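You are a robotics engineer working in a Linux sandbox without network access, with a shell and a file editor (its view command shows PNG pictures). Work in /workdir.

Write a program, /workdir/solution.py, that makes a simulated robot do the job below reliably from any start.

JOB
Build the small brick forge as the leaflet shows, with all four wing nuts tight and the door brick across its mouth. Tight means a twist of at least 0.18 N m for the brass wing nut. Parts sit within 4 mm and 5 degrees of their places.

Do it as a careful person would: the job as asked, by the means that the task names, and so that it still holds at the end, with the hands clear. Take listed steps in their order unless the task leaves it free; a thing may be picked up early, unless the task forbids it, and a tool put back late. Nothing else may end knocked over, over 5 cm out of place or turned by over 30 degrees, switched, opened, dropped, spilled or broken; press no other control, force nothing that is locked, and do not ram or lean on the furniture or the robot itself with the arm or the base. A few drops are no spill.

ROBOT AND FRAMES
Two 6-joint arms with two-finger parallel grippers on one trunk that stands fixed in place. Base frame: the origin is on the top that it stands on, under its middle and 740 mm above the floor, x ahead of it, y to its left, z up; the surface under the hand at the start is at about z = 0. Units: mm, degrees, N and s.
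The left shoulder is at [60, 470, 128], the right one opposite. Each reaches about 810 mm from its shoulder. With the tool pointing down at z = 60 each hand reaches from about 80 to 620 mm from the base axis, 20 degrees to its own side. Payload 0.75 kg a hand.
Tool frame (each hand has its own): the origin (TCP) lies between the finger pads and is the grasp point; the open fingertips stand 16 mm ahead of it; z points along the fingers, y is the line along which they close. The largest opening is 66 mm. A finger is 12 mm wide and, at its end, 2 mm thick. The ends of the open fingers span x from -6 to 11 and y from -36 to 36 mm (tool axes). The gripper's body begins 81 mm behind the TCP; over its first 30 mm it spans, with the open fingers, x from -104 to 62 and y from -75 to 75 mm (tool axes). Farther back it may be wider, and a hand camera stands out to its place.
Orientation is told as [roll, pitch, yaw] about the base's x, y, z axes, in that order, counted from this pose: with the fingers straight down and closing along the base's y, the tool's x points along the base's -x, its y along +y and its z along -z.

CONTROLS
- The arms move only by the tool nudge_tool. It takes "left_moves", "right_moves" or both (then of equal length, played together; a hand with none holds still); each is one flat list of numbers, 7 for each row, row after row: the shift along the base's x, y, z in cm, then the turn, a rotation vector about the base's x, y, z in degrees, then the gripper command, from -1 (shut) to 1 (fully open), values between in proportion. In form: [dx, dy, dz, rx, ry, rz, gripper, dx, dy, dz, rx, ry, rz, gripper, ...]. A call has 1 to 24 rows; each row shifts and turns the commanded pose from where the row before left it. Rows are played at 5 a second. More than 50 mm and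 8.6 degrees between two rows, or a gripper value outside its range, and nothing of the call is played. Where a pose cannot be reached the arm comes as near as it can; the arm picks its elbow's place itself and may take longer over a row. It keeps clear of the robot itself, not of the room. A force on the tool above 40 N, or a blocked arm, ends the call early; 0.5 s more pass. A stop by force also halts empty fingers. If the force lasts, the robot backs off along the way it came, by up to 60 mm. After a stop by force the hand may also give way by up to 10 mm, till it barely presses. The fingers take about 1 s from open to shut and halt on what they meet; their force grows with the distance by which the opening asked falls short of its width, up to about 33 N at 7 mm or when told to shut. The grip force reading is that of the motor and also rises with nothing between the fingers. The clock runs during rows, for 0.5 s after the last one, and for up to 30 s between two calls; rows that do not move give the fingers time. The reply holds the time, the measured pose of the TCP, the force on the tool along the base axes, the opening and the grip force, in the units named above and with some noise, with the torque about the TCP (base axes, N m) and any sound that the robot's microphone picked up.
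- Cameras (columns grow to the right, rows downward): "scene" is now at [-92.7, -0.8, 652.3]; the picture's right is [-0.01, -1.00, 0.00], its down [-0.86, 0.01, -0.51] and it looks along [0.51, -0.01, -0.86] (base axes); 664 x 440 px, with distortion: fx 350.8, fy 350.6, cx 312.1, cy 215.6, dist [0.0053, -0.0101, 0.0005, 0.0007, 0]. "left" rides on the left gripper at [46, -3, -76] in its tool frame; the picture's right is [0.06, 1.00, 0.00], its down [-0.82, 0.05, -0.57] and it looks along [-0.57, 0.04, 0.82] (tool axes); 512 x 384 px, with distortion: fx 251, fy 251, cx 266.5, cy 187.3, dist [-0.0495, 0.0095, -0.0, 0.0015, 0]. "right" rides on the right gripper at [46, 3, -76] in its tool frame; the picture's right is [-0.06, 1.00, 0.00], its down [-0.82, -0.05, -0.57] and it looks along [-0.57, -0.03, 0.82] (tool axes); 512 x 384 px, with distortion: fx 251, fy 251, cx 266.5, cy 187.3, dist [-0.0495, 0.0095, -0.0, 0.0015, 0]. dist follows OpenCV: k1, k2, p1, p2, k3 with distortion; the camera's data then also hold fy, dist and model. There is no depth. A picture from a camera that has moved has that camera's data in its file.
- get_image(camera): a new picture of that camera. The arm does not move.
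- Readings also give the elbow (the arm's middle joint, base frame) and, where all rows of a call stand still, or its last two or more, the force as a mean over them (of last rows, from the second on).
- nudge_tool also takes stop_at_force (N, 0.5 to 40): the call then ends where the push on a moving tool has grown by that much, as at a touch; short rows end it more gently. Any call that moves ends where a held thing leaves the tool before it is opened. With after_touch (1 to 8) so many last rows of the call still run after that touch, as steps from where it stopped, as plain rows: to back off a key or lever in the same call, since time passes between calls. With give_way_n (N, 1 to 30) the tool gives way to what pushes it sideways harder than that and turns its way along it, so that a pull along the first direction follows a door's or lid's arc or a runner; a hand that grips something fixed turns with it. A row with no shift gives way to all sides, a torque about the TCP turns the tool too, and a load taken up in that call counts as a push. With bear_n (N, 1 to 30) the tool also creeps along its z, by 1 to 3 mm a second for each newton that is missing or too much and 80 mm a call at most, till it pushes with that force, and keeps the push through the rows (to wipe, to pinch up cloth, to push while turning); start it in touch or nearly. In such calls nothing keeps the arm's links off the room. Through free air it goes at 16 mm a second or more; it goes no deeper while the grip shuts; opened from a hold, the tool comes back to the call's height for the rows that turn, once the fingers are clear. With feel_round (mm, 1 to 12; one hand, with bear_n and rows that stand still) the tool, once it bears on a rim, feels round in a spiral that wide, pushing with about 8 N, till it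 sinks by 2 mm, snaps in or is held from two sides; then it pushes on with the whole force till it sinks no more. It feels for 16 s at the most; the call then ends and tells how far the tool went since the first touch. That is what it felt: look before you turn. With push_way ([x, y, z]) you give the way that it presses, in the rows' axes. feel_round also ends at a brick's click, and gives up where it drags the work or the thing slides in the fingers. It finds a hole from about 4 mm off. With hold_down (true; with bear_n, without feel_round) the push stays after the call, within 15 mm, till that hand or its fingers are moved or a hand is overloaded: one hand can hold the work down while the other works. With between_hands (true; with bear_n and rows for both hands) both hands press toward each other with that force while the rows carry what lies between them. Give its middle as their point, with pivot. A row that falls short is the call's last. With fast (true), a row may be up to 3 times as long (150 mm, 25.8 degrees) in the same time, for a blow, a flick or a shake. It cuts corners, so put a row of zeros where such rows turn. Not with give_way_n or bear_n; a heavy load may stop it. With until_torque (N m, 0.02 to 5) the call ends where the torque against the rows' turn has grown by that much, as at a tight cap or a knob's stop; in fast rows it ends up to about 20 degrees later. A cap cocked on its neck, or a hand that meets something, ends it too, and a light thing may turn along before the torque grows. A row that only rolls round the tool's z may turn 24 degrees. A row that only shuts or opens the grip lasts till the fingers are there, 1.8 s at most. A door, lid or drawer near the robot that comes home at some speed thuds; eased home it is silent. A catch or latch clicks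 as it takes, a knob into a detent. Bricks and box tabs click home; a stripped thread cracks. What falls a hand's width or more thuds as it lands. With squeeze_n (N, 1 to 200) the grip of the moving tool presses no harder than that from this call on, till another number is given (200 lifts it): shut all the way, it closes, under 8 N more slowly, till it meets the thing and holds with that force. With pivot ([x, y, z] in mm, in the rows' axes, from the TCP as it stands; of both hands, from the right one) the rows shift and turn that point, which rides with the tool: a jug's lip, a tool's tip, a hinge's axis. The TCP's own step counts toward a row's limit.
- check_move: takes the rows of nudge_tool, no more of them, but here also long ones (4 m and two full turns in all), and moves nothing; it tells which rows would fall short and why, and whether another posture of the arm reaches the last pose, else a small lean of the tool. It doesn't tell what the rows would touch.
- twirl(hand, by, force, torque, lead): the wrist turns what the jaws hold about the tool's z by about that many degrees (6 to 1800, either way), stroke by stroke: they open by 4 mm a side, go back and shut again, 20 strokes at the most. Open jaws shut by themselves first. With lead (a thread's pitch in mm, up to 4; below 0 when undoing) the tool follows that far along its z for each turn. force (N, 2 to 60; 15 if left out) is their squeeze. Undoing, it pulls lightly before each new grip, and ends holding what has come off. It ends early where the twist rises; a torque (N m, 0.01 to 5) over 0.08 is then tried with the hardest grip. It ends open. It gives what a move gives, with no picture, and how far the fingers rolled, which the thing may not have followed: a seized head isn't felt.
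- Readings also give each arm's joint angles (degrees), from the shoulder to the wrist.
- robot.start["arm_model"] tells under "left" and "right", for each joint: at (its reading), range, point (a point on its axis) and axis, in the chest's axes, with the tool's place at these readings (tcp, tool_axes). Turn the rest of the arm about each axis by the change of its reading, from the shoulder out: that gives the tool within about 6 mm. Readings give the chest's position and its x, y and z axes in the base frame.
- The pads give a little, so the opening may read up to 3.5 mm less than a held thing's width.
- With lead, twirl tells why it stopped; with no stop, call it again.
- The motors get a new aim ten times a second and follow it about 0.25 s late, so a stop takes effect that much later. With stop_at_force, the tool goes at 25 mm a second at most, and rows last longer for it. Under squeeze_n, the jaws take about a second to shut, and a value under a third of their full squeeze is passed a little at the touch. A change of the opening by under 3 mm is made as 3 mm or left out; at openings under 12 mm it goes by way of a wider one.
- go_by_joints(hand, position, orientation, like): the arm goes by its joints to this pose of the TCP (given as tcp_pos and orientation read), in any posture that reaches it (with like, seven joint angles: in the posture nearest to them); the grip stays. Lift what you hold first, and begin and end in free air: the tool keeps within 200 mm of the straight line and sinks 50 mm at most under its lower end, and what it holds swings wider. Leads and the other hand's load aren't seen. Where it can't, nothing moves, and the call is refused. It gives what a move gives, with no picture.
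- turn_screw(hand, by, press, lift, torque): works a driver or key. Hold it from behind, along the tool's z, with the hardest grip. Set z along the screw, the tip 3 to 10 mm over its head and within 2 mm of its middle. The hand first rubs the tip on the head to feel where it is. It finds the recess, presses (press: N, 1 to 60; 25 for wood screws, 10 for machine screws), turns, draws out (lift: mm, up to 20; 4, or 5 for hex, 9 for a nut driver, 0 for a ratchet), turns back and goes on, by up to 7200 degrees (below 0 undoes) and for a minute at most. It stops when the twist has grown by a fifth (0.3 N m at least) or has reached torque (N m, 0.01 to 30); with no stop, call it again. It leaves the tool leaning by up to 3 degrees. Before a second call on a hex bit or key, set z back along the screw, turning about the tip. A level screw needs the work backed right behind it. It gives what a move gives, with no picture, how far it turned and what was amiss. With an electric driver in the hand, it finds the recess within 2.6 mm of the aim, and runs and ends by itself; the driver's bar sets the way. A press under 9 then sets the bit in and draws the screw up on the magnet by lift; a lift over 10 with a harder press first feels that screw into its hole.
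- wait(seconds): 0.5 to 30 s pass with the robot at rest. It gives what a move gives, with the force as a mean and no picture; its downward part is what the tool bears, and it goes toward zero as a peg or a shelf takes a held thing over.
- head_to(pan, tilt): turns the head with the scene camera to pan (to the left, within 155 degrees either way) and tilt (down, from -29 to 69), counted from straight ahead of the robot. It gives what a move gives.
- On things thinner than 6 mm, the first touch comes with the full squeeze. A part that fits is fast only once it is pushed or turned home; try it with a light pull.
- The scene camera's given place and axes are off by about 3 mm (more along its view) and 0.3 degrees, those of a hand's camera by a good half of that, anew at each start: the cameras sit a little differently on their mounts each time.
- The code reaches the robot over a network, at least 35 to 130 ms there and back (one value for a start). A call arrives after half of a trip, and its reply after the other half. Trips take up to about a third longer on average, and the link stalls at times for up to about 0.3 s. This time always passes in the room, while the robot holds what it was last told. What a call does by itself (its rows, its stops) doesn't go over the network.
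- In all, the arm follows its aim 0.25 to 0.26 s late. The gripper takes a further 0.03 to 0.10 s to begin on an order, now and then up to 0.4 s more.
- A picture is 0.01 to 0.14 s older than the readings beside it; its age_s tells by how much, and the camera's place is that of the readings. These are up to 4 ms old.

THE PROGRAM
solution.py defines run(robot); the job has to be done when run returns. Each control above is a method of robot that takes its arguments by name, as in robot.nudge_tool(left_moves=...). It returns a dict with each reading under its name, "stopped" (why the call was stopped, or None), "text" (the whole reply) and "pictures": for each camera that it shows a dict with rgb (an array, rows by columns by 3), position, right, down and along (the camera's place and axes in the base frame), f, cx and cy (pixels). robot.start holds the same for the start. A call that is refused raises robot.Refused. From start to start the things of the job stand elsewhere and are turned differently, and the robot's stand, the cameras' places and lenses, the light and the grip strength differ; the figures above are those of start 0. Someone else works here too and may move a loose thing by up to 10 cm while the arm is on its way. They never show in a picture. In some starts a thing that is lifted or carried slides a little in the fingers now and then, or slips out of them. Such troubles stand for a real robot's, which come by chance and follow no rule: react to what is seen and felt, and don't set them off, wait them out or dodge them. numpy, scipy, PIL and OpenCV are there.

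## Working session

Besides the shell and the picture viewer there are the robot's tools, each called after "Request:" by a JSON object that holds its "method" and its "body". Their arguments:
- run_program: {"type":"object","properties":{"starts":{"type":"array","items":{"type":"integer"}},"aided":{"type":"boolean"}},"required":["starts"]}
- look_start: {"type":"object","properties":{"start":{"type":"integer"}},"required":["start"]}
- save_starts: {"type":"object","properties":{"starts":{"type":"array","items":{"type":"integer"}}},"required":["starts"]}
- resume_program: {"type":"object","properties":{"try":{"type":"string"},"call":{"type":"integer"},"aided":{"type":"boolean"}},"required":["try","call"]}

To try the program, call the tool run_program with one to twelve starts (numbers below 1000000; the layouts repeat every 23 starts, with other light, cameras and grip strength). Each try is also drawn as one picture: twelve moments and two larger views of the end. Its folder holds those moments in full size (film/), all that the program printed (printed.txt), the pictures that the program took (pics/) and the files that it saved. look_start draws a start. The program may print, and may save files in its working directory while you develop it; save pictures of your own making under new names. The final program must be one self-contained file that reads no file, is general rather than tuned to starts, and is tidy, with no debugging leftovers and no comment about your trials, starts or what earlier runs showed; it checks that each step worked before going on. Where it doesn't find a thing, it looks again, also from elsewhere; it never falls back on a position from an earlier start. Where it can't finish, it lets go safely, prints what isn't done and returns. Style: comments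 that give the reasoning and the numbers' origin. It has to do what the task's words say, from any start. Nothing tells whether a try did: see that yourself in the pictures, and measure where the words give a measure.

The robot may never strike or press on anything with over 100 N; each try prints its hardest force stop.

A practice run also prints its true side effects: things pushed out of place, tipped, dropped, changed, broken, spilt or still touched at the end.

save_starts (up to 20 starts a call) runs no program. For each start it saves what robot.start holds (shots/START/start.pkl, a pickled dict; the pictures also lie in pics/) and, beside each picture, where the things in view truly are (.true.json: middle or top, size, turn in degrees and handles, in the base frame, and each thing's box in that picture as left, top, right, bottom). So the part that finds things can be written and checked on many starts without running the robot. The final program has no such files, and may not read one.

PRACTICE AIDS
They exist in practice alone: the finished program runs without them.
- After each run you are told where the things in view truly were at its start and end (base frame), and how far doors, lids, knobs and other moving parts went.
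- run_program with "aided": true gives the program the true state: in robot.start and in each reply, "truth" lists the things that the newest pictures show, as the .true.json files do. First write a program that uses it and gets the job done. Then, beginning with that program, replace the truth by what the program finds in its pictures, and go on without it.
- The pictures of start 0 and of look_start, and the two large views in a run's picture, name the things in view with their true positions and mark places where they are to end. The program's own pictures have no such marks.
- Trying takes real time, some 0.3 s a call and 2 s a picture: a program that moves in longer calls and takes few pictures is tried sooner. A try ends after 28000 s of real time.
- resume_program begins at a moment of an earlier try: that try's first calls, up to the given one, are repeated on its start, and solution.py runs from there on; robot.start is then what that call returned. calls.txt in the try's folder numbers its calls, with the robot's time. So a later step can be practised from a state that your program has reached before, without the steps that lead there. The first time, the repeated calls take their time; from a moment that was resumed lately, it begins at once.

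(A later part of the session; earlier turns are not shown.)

View /workdir/start0/pics/000_scene.png

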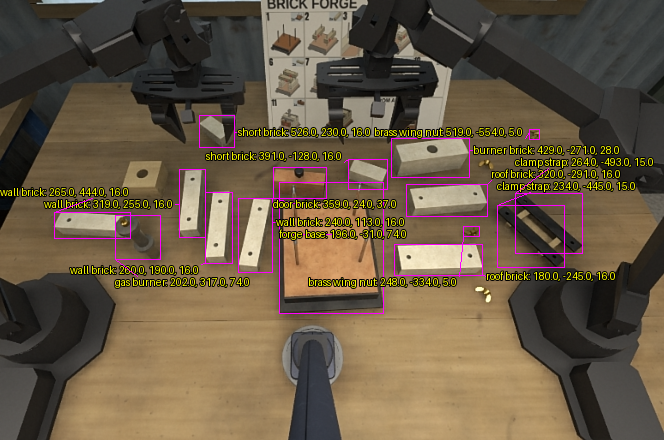

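```bash
cd /workdir; grep -v follow runs/025_start1/notes.txt | cut -c1-220 | head -130
```

```text
[400 0s] resumed 0.19999999999998863 /workdir/tmp/ck/018_start1_400.pkl
[401 621s] fork [ 53.02  37.1   47.93  -1.91  90.43 -66.02] [ 50.74  58.88 148.03]
[403 624s] look right corr [ 0.2  0.1 -0.3] 0.1 wing n:0.73 strap:0.97 roof b:0.91 base:0.89 roof b:0.48 wall b:0.83 strap:0.93 cpu 0.1
[405 627s] back tip [ 50.5  59.3 147.3] tilt 8.0 q6 -66.0 e [-0.12 -1.05 -0.73  0.13  0.21 -0.07] tw -0.02 w 41.8 t 626.8
[405 627s] settle [ 0.6 -0.3  0.4  0.   0.1 -0. ] -> [ 0.63 -0.25  0.44  0.05  0.12 -0.04] 0 calls
[406 627s] TRUTH [([314.0, -90.0, 74.0], -90.0), ([386.0, -31.0, 154.0], -59.0)]
[407 628s] shut tip [ 50.6  59.5 146.6] tilt 8.0 q6 -65.9 e [-0.12 -1.1  -0.78  0.13  0.3  -0.08] tw -0.02 w 16.6 t 628.5
[408 631s] stroke 0 False tip [ 50.8  58.7 147.4] tilt 7.9 q6 89.4 e [-0.1  -1.12 -0.56  0.26 -0.04  0.57] tw 0.0 w 17.0 t 630.9
[409 632s] opening (42.0,) 42.2 0.1
[410 636s] back tip [ 50.6  59.4 148.4] tilt 8.0 q6 -129.4 e [-0.05 -1.19 -0.26 -0.04 -0.18 -0.16] tw -0.01 w 42.2 t 635.8
[410 636s] settle [ 0.6 -0.3 -0.7 -0.  -0.1  0.1] -> [ 0.57 -0.35 -0.66 -0.01 -0.06  0.1 ] 0 calls
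[411 637s] shut tip [ 50.6  59.5 148.4] tilt 8.1 q6 -129.4 e [-0.07 -1.07 -0.5  -0.02  0.06 -0.17] tw 0.03 w 17.0 t 637.4
[412 641s] stroke 1 False tip [ 51.1  59.  149.3] tilt 8.1 q6 89.9 e [ 0.   -1.11 -0.24 -0.01 -0.19  0.06] tw 0.01 w 18.1 t 640.9
[413 642s] opening (42.0,) 42.2 0.1
[414 646s] back tip [ 51.6  58.5 147.5] tilt 8.0 q6 -128.8 e [ 0.04 -1.09 -0.62  0.09  0.12 -0.26] tw 0.0 w 42.2 t 645.8
[414 646s] settle [-0.5  0.6  0.2  0.   0.   0.3] -> [-0.49  0.56  0.24  0.02  0.05  0.3 ] 0 calls
[415 647s] shut tip [ 51.5  58.5 147.5] tilt 8.0 q6 -129.1 e [ 0.04 -1.06 -0.67  0.06  0.15  0.04] tw -0.03 w 17.0 t 647.4
[416 651s] stroke 2 False tip [ 51.1  58.4 148.2] tilt 8.1 q6 90.1 e [-0.   -0.94 -0.76  0.11  0.15 -0.15] tw 0.0 w 17.4 t 650.9
[417 652s] opening (42.0,) 42.2 0.0
[418 656s] back tip [ 50.7  58.5 149.6] tilt 8.0 q6 -128.7 e [-0.04 -0.98 -0.42  0.09 -0.2  -0.12] tw 0.01 w 42.2 t 655.8
[418 656s] settle [ 0.4  0.6 -1.9  0.   0.1  0.1] -> [ 0.43  0.57 -1.86  0.04  0.07  0.09] 0 calls
[419 656s] TRUTH [([314.0, -90.0, 74.0], -90.0), ([386.0, -31.0, 153.0], 178.0)]
[420 657s] shut tip [ 51.3  58.8 148.8] tilt 8.2 q6 -128.8 e [ 0.   -0.89 -0.74  0.04  0.25 -0.08] tw -0.03 w 17.4 t 657.4
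[421 660s] stroke 3 False tip [ 51.6  58.1 150.2] tilt 8.1 q6 89.5 e [ 0.11 -0.99 -0.27 -0.04 -0.26  0.47] tw 0.06 w 17.4 t 660.4
[422 662s] opening (42.0,) 42.5 0.2
[423 665s] back tip [ 51.1  58.2 149.2] tilt 8.0 q6 -129.3 e [ 0.03 -0.95 -0.54  0.05 -0.09 -0.17] tw -0.04 w 42.5 t 665.4
[423 665s] settle [ 0.   0.9 -1.5 -0.   0.   0.2] -> [ 0.02  0.86 -1.46 -0.01  0.04  0.21] 0 calls
[424 667s] shut tip [ 51.3  58.5 149.2] tilt 8.1 q6 -129.3 e [ 0.05 -0.98 -0.5  -0.02 -0.03 -0.15] tw -0.04 w 17.4 t 667.0
[425 670s] stroke 4 False tip [ 51.1  57.7 149.7] tilt 8.0 q6 89.7 e [ 0.09 -0.9  -0.53 -0.03 -0.2   0.35] tw 0.08 w 17.8 t 669.9
[426 671s] opening (42.0,) 41.4 0.0
[427 675s] back tip [ 51.   58.6 150.4] tilt 8.1 q6 -129.0 e [-0.04 -1.   -0.22  0.15 -0.3  -0.3 ] tw 0.01 w 41.4 t 674.9
[428 676s] settle [ 0.1  0.5 -2.7 -0.   0.1  0.3] -> [-0.33  0.1  -0.33 -0.21  0.23  0.28] 1 calls
[429 677s] shut tip [ 51.3  58.5 145.6] tilt 7.9 q6 -129.1 e [-0.02 -1.14 -0.87  0.19  0.27 -0.22] tw -0.0 w 16.6 t 677.1
[430 680s] stroke 5 False tip [ 53.2  58.8 144. ] tilt 9.2 q6 90.1 e [-0.01 -0.06 -3.23  0.5   2.83 -0.09] tw 0.03 w 17.0 t 680.0
[431 681s] opening (42.0,) 41.8 0.1
[432 685s] back tip [ 50.1  59.2 152.6] tilt 8.5 q6 -128.7 e [-0.13 -0.54 -0.67  0.09  0.1  -0.25] tw 0.0 w 41.8 t 684.8
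[433 686s] settle [ 1.1 -0.1 -4.9 -0.4  0.3  0.1] -> [ 0.31 -0.16 -1.   -0.38  0.54  0.16] 1 calls
[434 686s] TRUTH [([314.0, -90.0, 74.0], -90.0), ([386.0, -31.0, 151.0], 1.0)]
[435 687s] shut tip [ 50.3  58.5 149.8] tilt 8.3 q6 -128.7 e [-0.12 -0.49 -1.27  0.21  0.51 -0.26] tw -0.02 w 17.0 t 687.0
[436 690s] stroke 6 False tip [ 52.1  57.  152.5] tilt 8.4 q6 89.6 e [ 0.21 -0.54 -0.67 -0.03 -0.03  0.37] tw 0.0 w 17.0 t 690.0
[437 691s] opening (42.0,) 42.2 0.1
[438 695s] back tip [ 51.9  57.4 152.9] tilt 8.4 q6 -129.1 e [ 0.15 -0.6  -0.48  0.03 -0.14 -0.23] tw 0.01 w 42.2 t 694.9
[439 696s] settle [-0.8  1.6 -5.1 -0.3  0.2  0.4] -> [ 0.23  0.08 -0.02 -0.59 -0.03 -0.5 ] 1 calls
[440 697s] shut tip [ 52.2  57.3 152.9] tilt 8.3 q6 -129.7 e [ 0.17 -0.7  -0.3   0.05 -0.28  0.29] tw -0.0 w 17.0 t 697.1
[441 700s] stroke 7 False tip [ 52.6  57.1 153.5] tilt 8.5 q6 89.3 e [ 0.22 -0.57 -0.43  0.04 -0.12  0.7 ] tw 0.05 w 17.0 t 700.1
[442 701s] opening (42.0,) 41.8 0.1
[443 705s] back tip [ 52.   58.  152.3] tilt 8.4 q6 -129.5 e [ 0.13 -0.74 -0.35 -0.   -0.12 -0.18] tw -0.01 w 41.8 t 705.0
[447 709s] settle [-0.9  1.  -4.6 -0.3  0.2  0.3] -> [-0.34 -0.11 -0.42 -0.21 -0.13 -0.48] 4 calls
[448 710s] shut tip [ 51.9  58.6 147.9] tilt 8.1 q6 -129.8 e [ 0.14 -1.13 -0.46 -0.13  0.05  0.1 ] tw -0.03 w 17.0 t 710.2
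[449 713s] stroke 8 False tip [ 51.4  58.6 143.8] tilt 7.9 q6 89.5 e [ 0.03 -1.13 -1.25  0.06  0.65  0.46] tw 0.05 w 17.4 t 713.2
[450 714s] opening (42.0,) 42.2 0.2
[451 718s] back tip [ 50.1  58.5 146.9] tilt 7.9 q6 -129.2 e [-0.07 -0.93 -1.01  0.04  0.22 -0.28] tw -0.03 w 42.2 t 718.1
[451 718s] settle [ 1.1  0.6  0.9  0.1 -0.1  0.2] -> [ 1.06  0.56  0.86  0.09 -0.06  0.21] 0 calls
[452 718s] TRUTH [([314.0, -90.0, 74.0], -90.0), ([386.0, -31.0, 150.0], -176.0)]
[453 720s] shut tip [ 50.2  58.6 147.2] tilt 7.9 q6 -129.5 e [-0.06 -0.97 -0.89  0.02  0.14  0.04] tw -0.03 w 17.4 t 719.8
[454 723s] stroke 9 False tip [ 52.3  57.5 149.6] tilt 8.0 q6 89.6 e [ 0.12 -1.08 -0.24  0.17 -0.31  0.39] tw 0.07 w 16.6 t 722.9
[455 724s] opening (42.0,) 41.8 0.1
[456 728s] back tip [ 52.1  58.  149.1] tilt 8.0 q6 -129.0 e [ 0.06 -1.09 -0.31  0.21 -0.2  -0.36] tw -0.05 w 41.8 t 727.8
[456 728s] settle [-0.9  1.1 -1.3  0.1  0.1  0.4] -> [-0.92  1.1  -1.34  0.09  0.13  0.44] 0 calls
[457 730s] shut tip [ 52.2  58.3 148.7] tilt 8.3 q6 -129.2 e [ 0.05 -0.86 -0.81  0.22  0.36 -0.17] tw -0.03 w 16.6 t 729.5
[458 732s] stroke 10 False tip [ 53.3  57.5 150.7] tilt 8.3 q6 89.4 e [ 0.18 -0.94 -0.29  0.25 -0.09  0.56] tw 0.04 w 17.0 t 732.5
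[459 734s] opening (42.0,) 42.2 0.1
[460 737s] back tip [ 51.8  57.3 148.5] tilt 7.9 q6 -129.3 e [ 0.15 -0.99 -0.59  0.03 -0.13 -0.25] tw 0.01 w 42.2 t 737.4
[461 738s] settle [-0.7  1.8 -0.7  0.1 -0.1  0.4] -> [-0.8  -0.57 -0.39 -0.52  0.01  0.38] 1 calls
[462 740s] shut tip [ 51.1  58.2 149. ] tilt 8.0 q6 -129.6 e [ 0.12 -0.99 -0.5  -0.19 -0.13  0.01] tw 0.01 w 17.0 t 739.6
[463 743s] stroke 11 False tip [ 52.5  57.2 152.9] tilt 8.0 q6 89.7 e [ 0.12 -1.15  0.54  0.28 -1.02  0.33] tw 0.04 w 16.6 t 742.6
[464 744s] opening (42.0,) 41.8 0.0
[465 748s] back tip [ 51.5  59.3 150.9] tilt 8.3 q6 -129.1 e [-0.03 -1.03 -0.12  0.1  -0.16 -0.27] tw -0.02 w 41.8 t 747.5
[466 748s] settle [-0.3 -0.3 -3.1 -0.2  0.2  0.2] -> [ 0.12  0.35 -0.16 -0.    0.04  0.27] 1 calls
[467 748s] TRUTH [([314.0, -90.0, 74.0], -90.0), ([386.0, -31.0, 148.0], 8.0)]
[468 750s] shut tip [ 51.5  58.9 147.8] tilt 8.2 q6 -129.0 e [-0.03 -0.93 -0.86  0.16  0.41 -0.29] tw 0.01 w 16.6 t 749.7
[469 752s]   !! nudge_tool stopped in row 6 (right hand): the torque grew by the amount asked; the commanded pose is now the measured one ['stopped in row 6 (right hand): the torque grew by the amount asked; the commande
[469 752s] stroke 12 True tip [ 49.6  65.4 152.2] tilt 9.4 q6 -23.8 e [ 0.   -1.16 -0.45  0.    0.    0.  ] tw 0.01 w 16.6 t 751.8
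[470 752s] TRUTH [([314.0, -90.0, 74.0], -90.0), ([386.0, -31.0, 148.0], -59.0)]
[474 756s] settle [ 2.4 -4.4 -3.9 -0.6  0.5 -0.3] -> [ 2.25 -4.04 -1.48 -0.62  0.37 -0.78] 3 calls
[475 757s] opening (0,) 0.0 25.6
[475 757s] squeezed tip [ 49.3  54.4 149.7] tilt 7.2 q6 -30.8 e [ 0.31 -0.77 -0.2   0.11 -1.33 -1.05] tw 0.02 w 0.0 t 757.1
[476 758s]   tight 0 tip [ 49.4  53.7 149.7] tilt 7.1 q6 -26.0 e [ 0.38 -0.74 -0.25  0.06 -1.42 -0.88] tw 0.0 w 0.0 t 758.0
[477 759s]   tight 1 tip [ 49.3  53.4 149.6] tilt 7.1 q6 -20.9 e [ 0.52 -0.61 -0.49 -0.24 -1.27 -0.96] tw 0.04 w 0.0 t 759.0
[478 760s]   tight 2 tip [ 49.1  53.  149.4] tilt 7.0 q6 -16.1 e [ 0.53 -0.6  -0.55 -0.26 -1.35 -0.74] tw 0.03 w 0.0 t 760.0
[479 761s]   tight 3 tip [ 49.2  52.8 149.5] tilt 7.2 q6 -11.4 e [ 0.7  -0.41 -0.88 -0.64 -1.06 -0.49] tw 0.03 w 0.0 t 761.0
[480 762s]   tight 4 tip [ 48.9  51.9 149.4] tilt 6.9 q6 -6.0 e [ 0.71 -0.4  -0.9  -0.59 -1.29 -0.86] tw -0.01 w 0.0 t 761.9
[481 763s]   tight 5 tip [ 49.1  52.1 149.2] tilt 7.0 q6 -1.2 e [ 0.72 -0.38 -0.98 -0.61 -1.14 -0.64] tw 0.02 w 0.0 t 762.9
[482 764s]   tight 6 tip [ 49.   52.3 149.3] tilt 7.1 q6 3.6 e [ 0.87 -0.46 -0.8  -1.01 -1.29 -0.5 ] tw -0.01 w 0.0 t 763.9
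[483 765s]   tight 7 tip [ 48.7  52.1 149.3] tilt 6.9 q6 8.8 e [ 0.85 -0.51 -0.7  -1.01 -1.46 -0.71] tw 0.02 w 0.0 t 764.9
[484 766s]   tight 8 tip [ 48.6  52.2 149.3] tilt 6.9 q6 13.8 e [ 0.83 -0.51 -0.7  -1.02 -1.45 -0.61] tw 0.02 w 0.0 t 765.9
[485 767s]   tight 9 tip [ 48.9  52.5 149.2] tilt 7.5 q6 18.4 e [ 1.   -0.08 -1.53 -1.42 -0.57 -0.24] tw 0.0 w 0.0 t 766.9
[486 768s]   tight 10 tip [ 49.   52.6 149.3] tilt 7.5 q6 23.5 e [ 0.99 -0.13 -1.43 -1.39 -0.64 -0.34] tw 0.04 w 0.0 t 767.8
[487 769s]   tight 11 tip [ 49.1  52.8 149.2] tilt 7.7 q6 28.5 e [ 1.03  0.04 -1.76 -1.49 -0.28 -0.39] tw 0.02 w 0.0 t 768.8
[488 770s]   tight 12 tip [ 49.2  52.9 149.4] tilt 7.8 q6 33.4 e [ 1.11  0.08 -1.81 -1.68 -0.18 -0.21] tw 0.02 w 0.0 t 769.8
[489 771s]   tight 13 tip [ 49.4  53.1 149.3] tilt 8.1 q6 38.3 e [ 1.15  0.27 -2.17 -1.78  0.21 -0.16] tw 0.03 w 0.0 t 770.8
[490 771s] TRUTH [([313.0, -91.0, 74.0], -90.0), ([386.0, -32.0, 148.0], -71.0)]
[492 773s] opening (42.0,) 42.2 1.0
[493 774s] back tip [ 50.4  57.6 152.5] tilt 8.5 q6 18.3 e [ 0.12 -0.21 -1.25 -0.24  0.35 -0.02] tw -0.02 w 42.2 t 774.4
[495 776s] settle [ 0.8  1.4 -4.8 -0.5  0.1  0.1] -> [-0.84 -0.82 -1.77 -1.02  0.65 -0.25] 2 calls
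[496 778s] shut tip [ 53.1  58.8 149.2] tilt 8.5 q6 17.7 e [ 0.25 -0.94 -0.6  -0.2   0.42  0.61] tw 0.06 w 31.1 t 777.5
[497 778s]   !! nudge_tool stopped in row 2 (right hand): the torque grew by the amount asked; the commanded pose is now the measured one ['stopped in row 2 (right hand): the torque grew by the amount asked; the commande
[497 778s] stroke 13 True tip [ 53.   53.9 148.3] tilt 7.4 q6 18.8 e [ 0.   -1.16 -0.45  0.    0.    0.  ] tw 0.21 w 21.1 t 778.4
[498 778s] TRUTH [([313.0, -91.0, 74.0], -90.0), ([386.0, -33.0, 148.0], -86.0)]
[502 783s] settle [-2.7  4.8 -0.2  0.3 -0.1  0.1] -> [-3.1   4.39 -0.03  0.15  0.19 -0.61] 3 calls
[503 784s] opening (0,) 18.1 33.0
[503 784s] squeezed tip [ 54.1  54.7 147.7] tilt 8.1 q6 9.3 e [ 0.25 -0.74 -1.32  0.18  0.05  0.28] tw 0.3 w 18.1 t 784.0
[504 785s]   tight 0 tip [ 54.2  54.7 147.8] tilt 7.9 q6 12.2 e [ 0.25 -0.96 -0.89  0.2  -0.33  2.4 ] tw 0.57 w 18.1 t 785.0
[505 785s] TRUTH [([313.0, -91.0, 74.0], -90.0), ([386.0, -33.0, 148.0], -89.0)]
[507 788s] opening (42.0,) 41.8 0.3
[508 789s] back tip [ 49.5  59.4 147.1] tilt 7.9 q6 -7.6 e [-0.21 -1.05 -0.76  0.13  0.08 -0.24] tw 0.0 w 41.8 t 789.0
[509 790s] settle [ 1.7 -0.3  0.7  0.2  0.   0. ] -> [ 0.5  -0.14 -0.57  0.08  0.29 -0.14] 1 calls
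[510 790s] TRUTH [([313.0, -91.0, 74.0], -90.0), ([386.0, -33.0, 148.0], -91.0)]
[511 791s] shut tip [ 51.7  59.6 148.4] tilt 8.4 q6 -7.5 e [-0.13 -0.95 -0.75  0.36  0.49 -0.28] tw -0.02 w 16.6 t 791.2
[512 792s]   !! nudge_tool stopped in row 3 (right hand): the torque grew by the amount asked; the commanded pose is now the measured one ['stopped in row 3 (right hand): the torque grew by the amount asked; the commande
[512 792s] stroke 14 True tip [ 53.8  57.5 148.7] tilt 8.3 q6 12.8 e [ 0.   -1.16 -0.45  0.    0.    0.  ] tw 0.09 w 15.2 t 792.4
[513 792s] TRUTH [([313.0, -91.0, 74.0], -90.0), ([386.0, -33.0, 148.0], -101.0)]
[514 793s] settle [-2.2  1.3 -1.  -0.1  0.4  0.6] -> [-2.21  1.26 -0.99 -0.06  0.39  0.61] 0 calls
[515 795s] opening (0,) 4.1 33.1
[515 795s] squeezed tip [ 55.9  56.4 151. ] tilt 8.4 q6 4.4 e [ 0.49 -1.01 -0.11  0.18 -0.06  0.42] tw 0.11 w 4.1 t 794.7
[516 796s]   !! nudge_tool stopped in row 2 (right hand): the held thing left the tool; the commanded pose is now the measured one ['stopped in row 2 (right hand): the held thing left the tool; the commanded pose is now 
[516 796s]   tight 0 tip [ 59.5  55.6 150.5] tilt 8.9 q6 9.7 e [ 0.   -1.16 -0.45  0.    0.    0.  ] tw -0.0 w 0.0 t 796.1
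[517 797s]   tight 1 tip [ 60.   55.2 150.5] tilt 8.9 q6 14.4 e [ 0.07 -1.16 -0.45 -0.02  0.    0.3 ] tw 0.05 w 0.0 t 797.1
[518 798s]   tight 2 tip [ 60.3  54.9 150.6] tilt 8.9 q6 19.3 e [ 0.12 -1.22 -0.32 -0.03 -0.13  0.37] tw 0.0 w 0.0 t 798.1
[519 799s]   tight 3 tip [ 60.5  54.6 150.5] tilt 8.9 q6 24.4 e [ 0.18 -1.17 -0.42 -0.1  -0.07  0.26] tw 0.02 w 0.0 t 799.0
[520 800s]   tight 4 tip [ 61.   54.2 149.7] tilt 8.8 q6 29.2 e [ 0.27 -1.21 -0.5  -0.14 -0.01  0.46] tw 0.0 w 0.0 t 800.0
[521 801s]   tight 5 tip [ 62.   53.4 149.6] tilt 8.9 q6 34.1 e [ 0.38 -1.12 -0.68 -0.11  0.15  0.6 ] tw 0.0 w 0.0 t 801.0
[522 802s]   tight 6 tip [ 62.   52.9 149.7] tilt 8.7 q6 39.4 e [ 0.39 -1.18 -0.53 -0.05 -0.08  0.33] tw 0.05 w 0.0 t 802.0
[523 803s]   tight 7 tip [ 62.6  52.3 149.7] tilt 8.7 q6 44.2 e [ 0.47 -1.24 -0.41 -0.05 -0.22  0.54] tw 0.02 w 0.0 t 803.0
[524 804s]   tight 8 tip [ 63.9  51.8 149.8] tilt 8.8 q6 49.0 e [ 0.63 -1.2  -0.5  -0.09 -0.01  0.71] tw 0.03 w 0.0 t 804.0
[525 805s]   tight 9 tip [ 64.3  51.5 149.8] tilt 8.8 q6 54.2 e [ 0.65 -1.24 -0.41 -0.   -0.09  0.45] tw 0.01 w 0.0 t 804.9
[526 806s]   tight 10 tip [ 65.   51.5 149.7] tilt 9.0 q6 59.1 e [ 0.72 -1.13 -0.66 -0.04  0.23  0.63] tw 0.02 w 0.0 t 805.9
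[527 807s]   tight 11 tip [ 65.4  51.7 148.7] tilt 9.1 q6 64.3 e [ 0.74 -1.14 -0.83 -0.03  0.49  0.35] tw -0.01 w 0.0 t 806.9
[528 808s]   tight 12 tip [ 65.5  51.8 148.7] tilt 9.1 q6 69.4 e [ 0.75 -1.19 -0.75 -0.06  0.45  0.27] tw 0.0 w 0.0 t 807.9
[529 809s]   tight 13 tip [ 65.6  52.  148.7] tilt 9.1 q6 74.2 e [ 0.76 -1.19 -0.74 -0.09  0.51  0.47] tw 0.02 w 0.0 t 808.8
```

```bash
cd /workdir; ls runs; ls runs/025_start1; for r in 019 020 021 022 023; do echo "== $r"; grep -v -e follow -e '^\[.*settle' runs/${r}_start1/notes.txt | cut -c1-170 | head -22; done
```

```text
002_start1
004_start0
005_start0
006_start0
006_start23
006_start46
006_start69
007_start23
007_start3
007_start6
008_start1
008_start7
009_start1
009_start7
010_start1
011_start1
012_start1
013_start1
014_start1
015_start1
015_start7
016_start1
017_start1
018_start1
019_start1
020_start1
021_start1
022_start1
023_start1
024_start1
025_start1
calls.txt
film
film.png
moves.pkl
notes.txt
ov
pics
pics.pkl
printed.txt
solution.py
== 019
[400 0s] resumed 0.19999999999998863 /workdir/tmp/ck/018_start1_400.pkl
[400 0s] start tip [ 50.76  58.46 146.99] q [54.39 38.91 44.88 -5.51 93.31 25.49] F [1.7, 1.7, 2.7] M [-0.17, 0.21, 0.01] w 44.8 t 619.1
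[401 621s] up tip [ 50.87  57.09 178.87] q [ 54.36  40.67  35.51  -5.66 100.81  25.01] F [-9.4, -13.4, -7.2] M [0.26, -0.1, 0.01] w 44.8 t 621.0
[402 623s] roll 0 tip [ 51.15  56.99 176.76] q [ 54.4   41.11  35.1   -5.86 101.16 144.57] F [-6.0, -7.7, -4.2] M [0.17, -0.21, 0.01] w 44.8 t 623.2
[403 626s] roll 1 tip [ 51.27  57.72 178.22] q [ 54.4   41.23  34.6   -5.77 101.33 -54.81] F [-9.2, -12.9, -5.8] M [0.25, -0.07, 0.03] w 44.8 t 626.1
[404 629s] roll 2 tip [ 51.4   57.37 179.09] q [ 54.42  41.37  34.17  -5.9  101.69 144.63] F [-8.9, -13.8, -6.3] M [0.17, -0.22, 0.01] w 44.8 t 629.1
[405 632s] roll 3 tip [ 51.69  57.6  176.79] q [ 54.42  41.28  34.8   -5.92 101.17 -55.12] F [-6.5, -10.1, -5.6] M [0.25, -0.1, 0.03] w 44.8 t 632.1
[406 635s] time_s: 635.4 | left_tcp_pos: [229.9, 539.0, 267.1] | left_orientation: [-0.2, -1.2, 25.3] | left_contact_ [54.4, 41.3, 0.0, 34.7, -5.9, 101.2, -55.2] [54.4, 4
[406 635s] gbj 0 tip [ 50.99  56.99 168.01] q [ 54.47  42.02  35.08  -6.01 101.37 144.6 ] F [-9.5, -12.3, -5.6] M [0.2, -0.15, 0.05] w 44.8 t 635.4
[407 639s] time_s: 638.8 | left_tcp_pos: [229.9, 539.0, 267.1] | left_orientation: [-0.2, -1.2, 25.3] | left_contact_ [54.4, 42.0, 0.0, 35.1, -5.9, 101.4, 144.6] [54.4, 4
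[407 639s] gbj 1 tip [ 51.13  55.71 160.06] q [ 54.4   42.63  35.45  -6.07 101.47 -55.39] F [-4.6, -5.1, -0.9] M [0.09, -0.04, 0.02] w 44.8 t 638.8
[408 642s] time_s: 642.1 | left_tcp_pos: [229.9, 539.0, 267.1] | left_orientation: [-0.2, -1.2, 25.3] | left_contact_ [54.4, 42.6, 0.0, 35.5, -6.1, 101.5, -55.4] [54.4, 4
[408 642s] gbj 2 tip [ 50.48  55.48 153.08] q [ 54.46  43.15  35.83  -6.15 101.42 144.21] F [-5.2, -7.1, -2.5] M [0.21, -0.08, 0.1] w 44.8 t 642.1
[409 645s] time_s: 645.4 | left_tcp_pos: [229.9, 539.0, 267.1] | left_orientation: [-0.2, -1.2, 25.3] | left_contact_ [54.4, 43.1, 0.0, 36.0, -6.1, 101.3, 144.2] [54.4, 4
[409 645s] gbj 3 tip [ 50.43  54.31 145.57] q [ 54.42  43.69  36.26  -6.23 101.42 -55.56] F [-6.9, -10.7, -3.6] M [0.23, -0.09, 0.03] w 44.8 t 645.4
[410 649s] time_s: 648.7 | left_tcp_pos: [229.9, 539.0, 267.1] | left_orientation: [-0.2, -1.2, 25.3] | left_contact_ [54.4, 43.7, 0.0, 36.2, -6.2, 101.4, -55.6] [54.5, 4
[410 649s] gbj 4 tip [ 49.06  53.95 139.89] q [ 54.51  44.27  36.28  -6.24 101.74 144.19] F [-2.2, -5.1, -0.2] M [-0.08, 0.17, -0.04] w 44.8 t 648.7
[411 652s] time_s: 652.0 | left_tcp_pos: [229.9, 539.0, 267.1] | left_orientation: [-0.2, -1.2, 25.3] | left_contact_ [54.5, 44.2, 0.0, 36.3, -6.2, 101.6, 144.2] [55.5, 4
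[411 652s] gbj 5 tip [ 36.19  53.87 136.81] q [ 55.55  44.28  36.87  -6.11 103.36 -52.94] F [-14.0, -14.7, 7.2] M [0.19, -0.17, -0.42] w 43.3 t 652.0
[415 658s]   !! nudge_tool None ['right hand out of reach, approached as far as the arm can: row 1 (row 1: the arm is stretched; short by 9.0 mm and 1.0 degrees)']
[415 658s] Traceback (most recent call last):
  File "solution.py", line 1771, in run
== 020
[400 0s] resumed 0.19999999999998863 /workdir/tmp/ck/018_start1_400.pkl
[400 0s] start tip [ 50.76  58.46 146.99] tilt 7.3 q [54.39 38.91 44.88 -5.51 93.31 25.49] F [1.7, 1.7, 2.7] M [-0.17, 0.21, 0.01] w 44.8 t 619.1
[400 0s] [ 52.99  55.67  11.62  -1.98 116.18  24.  ]
[407 627s] at nut tip [ 51.7   59.16 160.57] tilt 1.2 q [ 52.9   53.33  14.63  -1.75 114.3   23.98] F [3.5, 6.3, -1.0] M [-0.16, 0.03, -0.01] w 44.8 t 626.9
[408 627s] look right corr [-0.1  0.4  0.7] 0.0 door b:0.85 wing n:0.85 strap:0.71 roof b:0.92 wall b:0.35 cpu 0.1
[409 628s] CHECKPOINT step 10 call 409
[410 633s]   !! twirl the jaws are shut, and hold nothing ['fingers rolled: 0.0', 'strokes: 0', 'stopped: the jaws are shut, and hold nothing']
[410 633s] twirl 0 tip [ 50.29  59.29 160.98] tilt 1.1 q [ 52.95  52.31  16.73  -1.65 113.41  24.09] F [5.7, 8.0, 0.5] M [-0.22, 0.17, 0.03] w 0.0 t 632.6
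[410 633s] ['fingers rolled: 0.0', 'strokes: 0', 'stopped: the jaws are shut, and hold nothing'] ['stopped', 'text', 'time_s', 'chest position', 'chest axes', 'head pan, 
[411 633s] look right corr [ 0. -0. -0.] 0.0 door b:0.07 strap:0.04 roof b:0.06 wall b:0.00 wing n:0.15 cpu 0.1
[412 635s]   !! twirl the jaws are shut, and hold nothing ['fingers rolled: 0.0', 'strokes: 0', 'stopped: the jaws are shut, and hold nothing']
[412 635s] twirl 1 tip [ 50.31  59.21 161.39] tilt 1.2 q [ 52.96  51.91  17.43  -1.68 113.02  24.2 ] F [5.3, 7.5, 0.6] M [-0.18, 0.1, 0.02] w 0.0 t 634.9
[412 635s] ['fingers rolled: 0.0', 'strokes: 0', 'stopped: the jaws are shut, and hold nothing'] ['stopped', 'text', 'time_s', 'chest position', 'chest axes', 'head pan, 
[413 635s] look right corr [ 0. -0. -0.] 0.0 door b:0.08 strap:0.03 roof b:0.05 wall b:0.00 wing n:0.29 cpu 0.1
[413 635s] refind . wing nut@[388.7 -31.7 146.7]/121
[413 635s] refind . door brick@[ 501.  -162.5   -0.1]/-90
[413 635s]   found [('door brick@[ 505.7 -159.7    0. ]/-90', 0.71)] cpu 0.5
[414 638s]   !! twirl the jaws are shut, and hold nothing ['fingers rolled: 0.0', 'strokes: 0', 'stopped: the jaws are shut, and hold nothing']
[414 638s] twirl 2 tip [ 50.55  59.27 161.63] tilt 1.1 q [ 52.95  52.47  16.25  -1.69 113.63  24.17] F [6.1, 6.1, 0.1] M [-0.14, 0.15, 0.03] w 0.0 t 637.6
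[414 638s] ['fingers rolled: 0.0', 'strokes: 0', 'stopped: the jaws are shut, and hold nothing'] ['stopped', 'text', 'time_s', 'chest position', 'chest axes', 'head pan, 
[415 638s] look right corr [ 0. -0. -0.] 0.0 door b:0.74 strap:0.00 roof b:0.03 wall b:0.00 cpu 0.1
[416 640s]   !! twirl the jaws are shut, and hold nothing ['fingers rolled: 0.0', 'strokes: 0', 'stopped: the jaws are shut, and hold nothing']
== 021
[400 0s] resumed 0.19999999999998863 /workdir/tmp/ck/018_start1_400.pkl
[400 0s] start tip [ 50.76  58.46 146.99] tilt 7.3 q [54.39 38.91 44.88 -5.51 93.31 25.49] F [1.7, 1.7, 2.7] M [-0.17, 0.21, 0.01] w 44.8 t 619.1
[402 622s] at nut tip [ 51.52  58.74 149.72] tilt 7.5 q [54.38 39.04 44.13 -5.61 93.76 25.63] F [2.5, 4.1, -0.4] M [0.01, 0.05, 0.0] w 44.8 t 621.6
[403 622s] look right corr [0.2 0.1 0.2] 0.0 wing n:0.82 door b:0.93 strap:0.92 roof b:0.98 wall b:0.79 cpu 0.1
[404 623s] CHECKPOINT step 10 call 404
[405 646s]   !! twirl the grip shut on nothing ['fingers rolled: 130.0', 'strokes: 2', 'stopped: the grip shut on nothing']
[405 646s] twirl 0 tip [ 50.71  59.8  145.5 ] tilt 7.5 q [ 54.49  38.96  45.11  -5.57  92.84 122.52] F [-2.5, -5.0, -0.2] M [0.18, -0.23, 0.07] w 13.3 t 645.5
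[405 646s] ['fingers rolled: 130.0', 'strokes: 2', 'stopped: the grip shut on nothing']
[407 678s]   !! twirl the arm has no room for the strokes ['fingers rolled: 91.0', 'strokes: 5', 'stopped: the arm has no room for the strokes']
[407 678s] twirl 1 tip [ 51.75  60.05 145.29] tilt 7.7 q [ 54.58  39.07  44.91  -5.92  92.85 168.94] F [3.8, 3.3, 1.7] M [-0.2, 0.13, -0.01] w 13.3 t 678.4
[407 678s] ['fingers rolled: 91.0', 'strokes: 5', 'stopped: the arm has no room for the strokes']
[409 709s]   !! twirl the arm has no room for the strokes ['fingers rolled: 14.0', 'strokes: 3', 'stopped: the arm has no room for the strokes']
[409 709s] twirl 2 tip [ 51.89  59.55 142.8 ] tilt 7.3 q [ 54.43  39.22  45.07  -5.63  92.8  170.91] F [-2.4, -3.1, -0.9] M [0.17, -0.21, 0.06] w 13.3 t 709.0
[409 709s] ['fingers rolled: 14.0', 'strokes: 3', 'stopped: the arm has no room for the strokes']
[411 735s]   !! twirl the arm has no room for the strokes ['fingers rolled: 69.0', 'strokes: 3', 'stopped: the arm has no room for the strokes']
[411 735s] twirl 3 tip [ 51.64  63.14 144.84] tilt 8.2 q [ 54.86  39.29  44.65  -6.13  92.45 150.01] F [-2.5, -3.6, -0.2] M [-0.09, -0.02, 0.04] w 12.9 t 734.6
[411 735s] ['fingers rolled: 69.0', 'strokes: 3', 'stopped: the arm has no room for the strokes']
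[413 757s]   !! twirl the grip shut on nothing ['fingers rolled: 12.0', 'strokes: 1', 'stopped: the grip shut on nothing']
[413 757s] twirl 4 tip [ 55.6   67.06 149.97] tilt 8.9 q [ 54.69  40.22  42.07  -5.93  93.15 174.55] F [4.3, 6.9, -0.5] M [0.03, 0.2, -0.01] w 3.7 t 757.4
[413 757s] ['fingers rolled: 12.0', 'strokes: 1', 'stopped: the grip shut on nothing']
[415 778s]   !! twirl the arm has no room for the strokes ['fingers rolled: 3.0', 'strokes: 3', 'stopped: the arm has no room for the strokes']
[415 778s] twirl 5 tip [ 55.98  67.4  154.44] tilt 8.9 q [ 54.51  40.43  40.82  -5.48  94.01 175.32] F [-3.2, -2.0, 1.5] M [-0.12, 0.12, 0.0] w 3.7 t 778.3
== 022
[400 0s] resumed 0.19999999999998863 /workdir/tmp/ck/018_start1_400.pkl
[400 0s] start tip [ 50.8  58.5 147. ] tilt 7.3 q6 25.5 e [-0.03  0.16 -0.97  0.13  0.23  0.04] tw 0.03 w 44.8 t 619.1
[400 0s] right [52.97 37.29 48.75 -1.91 89.43  0.  ]
[400 0s] lean 8.000000000000028 lift 6.948423413440917 [52.97 37.29 48.75 -1.91 89.43  0.  ]
[404 626s] TRUTH [([314.0, -90.0, 74.0], -90.0), ([386.0, -31.0, 154.0], -59.0)]
[405 628s] shut tip [ 52.8  59.4 143.4] tilt 8.0 q6 -66.3 e [ 0.05 -0.47  0.05 -0.02 -0.3   0.16] tw 0.01 w 17.0 t 627.7
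[406 631s] stroke 0 False tip [ 55.   58.8 143.2] tilt 8.1 q6 89.8 e [ 0.19 -0.59  0.2   0.19 -0.22  0.2 ] tw 0.06 w 17.0 t 631.4
[408 636s] back tip [ 55.   58.8 151. ] tilt 9.0 q6 -129.8 e [-0.17 -1.54 -1.1   0.01  0.43 -0.42] tw -0.03 w 44.0 t 635.7
[412 640s] shut tip [ 50.5  59.1 142.7] tilt 7.6 q6 -131.1 e [-0.02 -0.17 -0.64  0.03  0.13 -0.06] tw -0.04 w 17.0 t 639.9
[413 644s] stroke 1 False tip [ 52.7  59.6 143.2] tilt 8.1 q6 89.4 e [ 0.09 -0.13 -0.66  0.12  0.61  0.58] tw 0.09 w 17.0 t 644.2
[415 649s] back tip [ 53.1  59.3 154.5] tilt 9.4 q6 -130.5 e [ 0.03 -1.6   0.26  0.02 -0.61 -0.06] tw -0.04 w 44.0 t 648.6
[417 651s] shut tip [ 51.2  59.4 143. ] tilt 8.0 q6 -130.5 e [-0.01 -0.48 -0.01  0.   -0.4  -0.05] tw -0.01 w 17.0 t 650.9
[418 653s]   !! nudge_tool stopped in row 6 (right hand): the torque grew by the amount asked; the commanded pose is now the measured one ['stopped in row 6 (right hand):
[418 653s] stroke 2 True tip [ 53.5  54.7 143.3] tilt 7.4 q6 -41.5 e [ 0.   -1.16 -0.45  0.    0.    0.  ] tw 0.02 w 15.9 t 652.9
[419 654s] opening (0,) 12.6 31.1
[419 654s] squeezed tip [ 51.7  55.7 143.2] tilt 7.4 q6 -41.7 e [-0.12 -1.14 -0.5  -0.23 -0.02  0.17] tw 0.05 w 12.6 t 654.0
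[420 654s] TRUTH [([314.0, -90.0, 74.0], -90.0), ([386.0, -31.0, 153.0], -66.0)]
[421 655s]   tight 0 tip [ 51.5  55.7 143.2] tilt 7.3 q6 -38.0 e [-0.16 -1.15 -0.47 -0.18 -0.09  0.43] tw 0.08 w 12.6 t 655.1
[422 656s]   tight 1 tip [ 51.2  55.7 143.2] tilt 7.4 q6 -34.0 e [-0.19 -1.06 -0.64 -0.17  0.02  0.49] tw 0.11 w 12.6 t 656.1
[423 657s]   tight 2 tip [ 50.7  55.8 143.3] tilt 7.3 q6 -29.8 e [-0.24 -1.1  -0.55 -0.16 -0.13  0.24] tw 0.06 w 12.6 t 657.1
[424 658s]   tight 3 tip [ 50.3  55.8 143.2] tilt 7.2 q6 -26.2 e [-0.25 -1.1  -0.56 -0.19 -0.17  0.62] tw 0.06 w 12.6 t 658.0
[425 659s]   tight 4 tip [ 50.1  55.8 143.3] tilt 7.2 q6 -21.9 e [-0.27 -1.13 -0.49 -0.18 -0.28  0.4 ] tw 0.06 w 12.6 t 659.0
== 023
[400 0s] resumed 0.19999999999998863 /workdir/tmp/ck/018_start1_400.pkl
[402 624s] up tip [ 51.   58.5 168.1] q [  53.02   34.61   48.75   -1.98   89.45 -129.62] e [-0.04 -1.85 -0.45  0.07 -0.02 -0.38] w 44.8 t 623.7
[403 625s] dn tip [ 51.   59.5 154.6] q [  53.05   36.03   48.69   -1.92   89.48 -130.18] e [-0.07 -0.31 -0.39  0.01 -0.05  0.18] w 44.8 t 624.6
[404 628s] roll tip [ 50.9  59.6 150.1] q [53.05 36.24 49.16 -1.9  89.11 89.9 ] e [-0.08 -0.51 -0.86 -0.01  0.33  0.1 ] w 44.8 t 627.7
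[405 631s] up tip [ 51.2  57.7 166.2] q [  53.02   34.65   49.     -2.15   89.38 -129.8 ] e [-0.04 -1.9  -0.71  0.24  0.05 -0.2 ] w 44.8 t 631.3
[406 632s] dn tip [ 50.7  58.9 154.4] q [  53.02   35.91   48.93   -1.89   89.44 -129.7 ] e [-0.05 -0.19 -0.64 -0.02 -0.01 -0.3 ] w 44.8 t 632.1
[407 635s] roll tip [ 51.7  58.7 151.1] q [53.   36.29 48.86 -2.09 89.44 89.82] e [-0.02 -0.57 -0.56  0.18 -0.01  0.18] w 44.8 t 635.3
[408 639s] up tip [ 50.8  58.  165.8] q [  53.     34.79   48.82   -1.99   89.55 -129.81] e [-0.03 -2.04 -0.52  0.08 -0.11 -0.19] w 44.8 t 638.9
[409 640s] dn tip [ 51.8  59.  155.6] q [  52.97   35.76   49.     -1.98   89.18 -129.87] e [ 0.   -0.04 -0.7   0.07  0.25 -0.13] w 44.8 t 639.7
[410 643s] roll tip [ 50.7  58.6 151.6] q [52.99 36.22 48.88 -1.89 89.6  89.83] e [-0.02 -0.5  -0.58 -0.02 -0.16  0.17] w 44.8 t 642.9
[411 646s] up tip [ 50.9  58.5 167.2] q [  52.98   34.64   48.86   -1.87   89.36 -129.84] e [-0.   -1.88 -0.56 -0.04  0.07 -0.16] w 44.8 t 646.5
[412 647s] dn tip [ 51.5  59.2 152.9] q [  52.99   36.17   48.77   -1.94   89.42 -129.82] e [-0.02 -0.45 -0.47  0.03  0.01 -0.18] w 44.8 t 647.3
[413 650s] roll tip [ 52.1  59.2 150.9] q [53.   36.38 48.76 -2.09 89.36 89.82] e [-0.02 -0.66 -0.46  0.18  0.07  0.18] w 44.8 t 650.5
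[414 654s] up tip [ 51.2  58.3 167.3] q [  52.98   34.57   48.97   -1.98   89.27 -129.64] e [-0.01 -1.81 -0.67  0.07  0.16 -0.36] w 44.8 t 654.1
[415 655s] dn rows tip [ 52.   58.6 154.6] q [  52.94   35.91   48.9    -2.     89.32 -130.19] e [ 0.03 -0.19 -0.61  0.09  0.11  0.19] w 44.8 t 655.0
[416 659s] roll gbj tip [ 51.6  58.9 151.5] q [52.94 36.34 48.71 -1.89 89.55 89.78] e [ 0.03 -0.62 -0.41 -0.02 -0.12  0.22] w 44.8 t 658.6
[417 662s] up tip [ 51.4  57.9 167. ] q [  52.93   34.64   48.88   -1.94   89.41 -129.79] e [ 0.04 -1.89 -0.59  0.04  0.02 -0.21] w 44.8 t 662.2
[418 663s] dn rows tip [ 52.   58.7 155.3] q [  52.93   35.89   48.82   -1.96   89.37 -129.9 ] e [ 0.04 -0.17 -0.52  0.05  0.06 -0.1 ] w 44.8 t 663.2
[419 667s] roll gbj tip [ 52.1  59.4 150.9] q [52.93 36.43 48.67 -1.88 89.4  89.77] e [ 0.04 -0.71 -0.37 -0.02  0.03  0.23] w 44.8 t 666.7
[420 670s] up tip [ 51.6  57.9 167.8] q [  52.93   34.57   48.88   -1.98   89.36 -129.6 ] e [ 0.05 -1.81 -0.58  0.07  0.07 -0.4 ] w 44.8 t 670.3
[421 671s] dn rows tip [ 52.1  58.6 153.3] q [  52.95   36.16   48.69   -2.07   89.51 -129.97] e [ 0.02 -0.44 -0.4   0.16 -0.08 -0.03] w 44.8 t 671.4
[422 675s] roll gbj tip [ 51.7  59.1 151.8] q [52.94 36.19 48.94 -1.87 89.26 89.58] e [ 0.03 -0.47 -0.64 -0.04  0.17  0.42] w 44.8 t 675.0
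```

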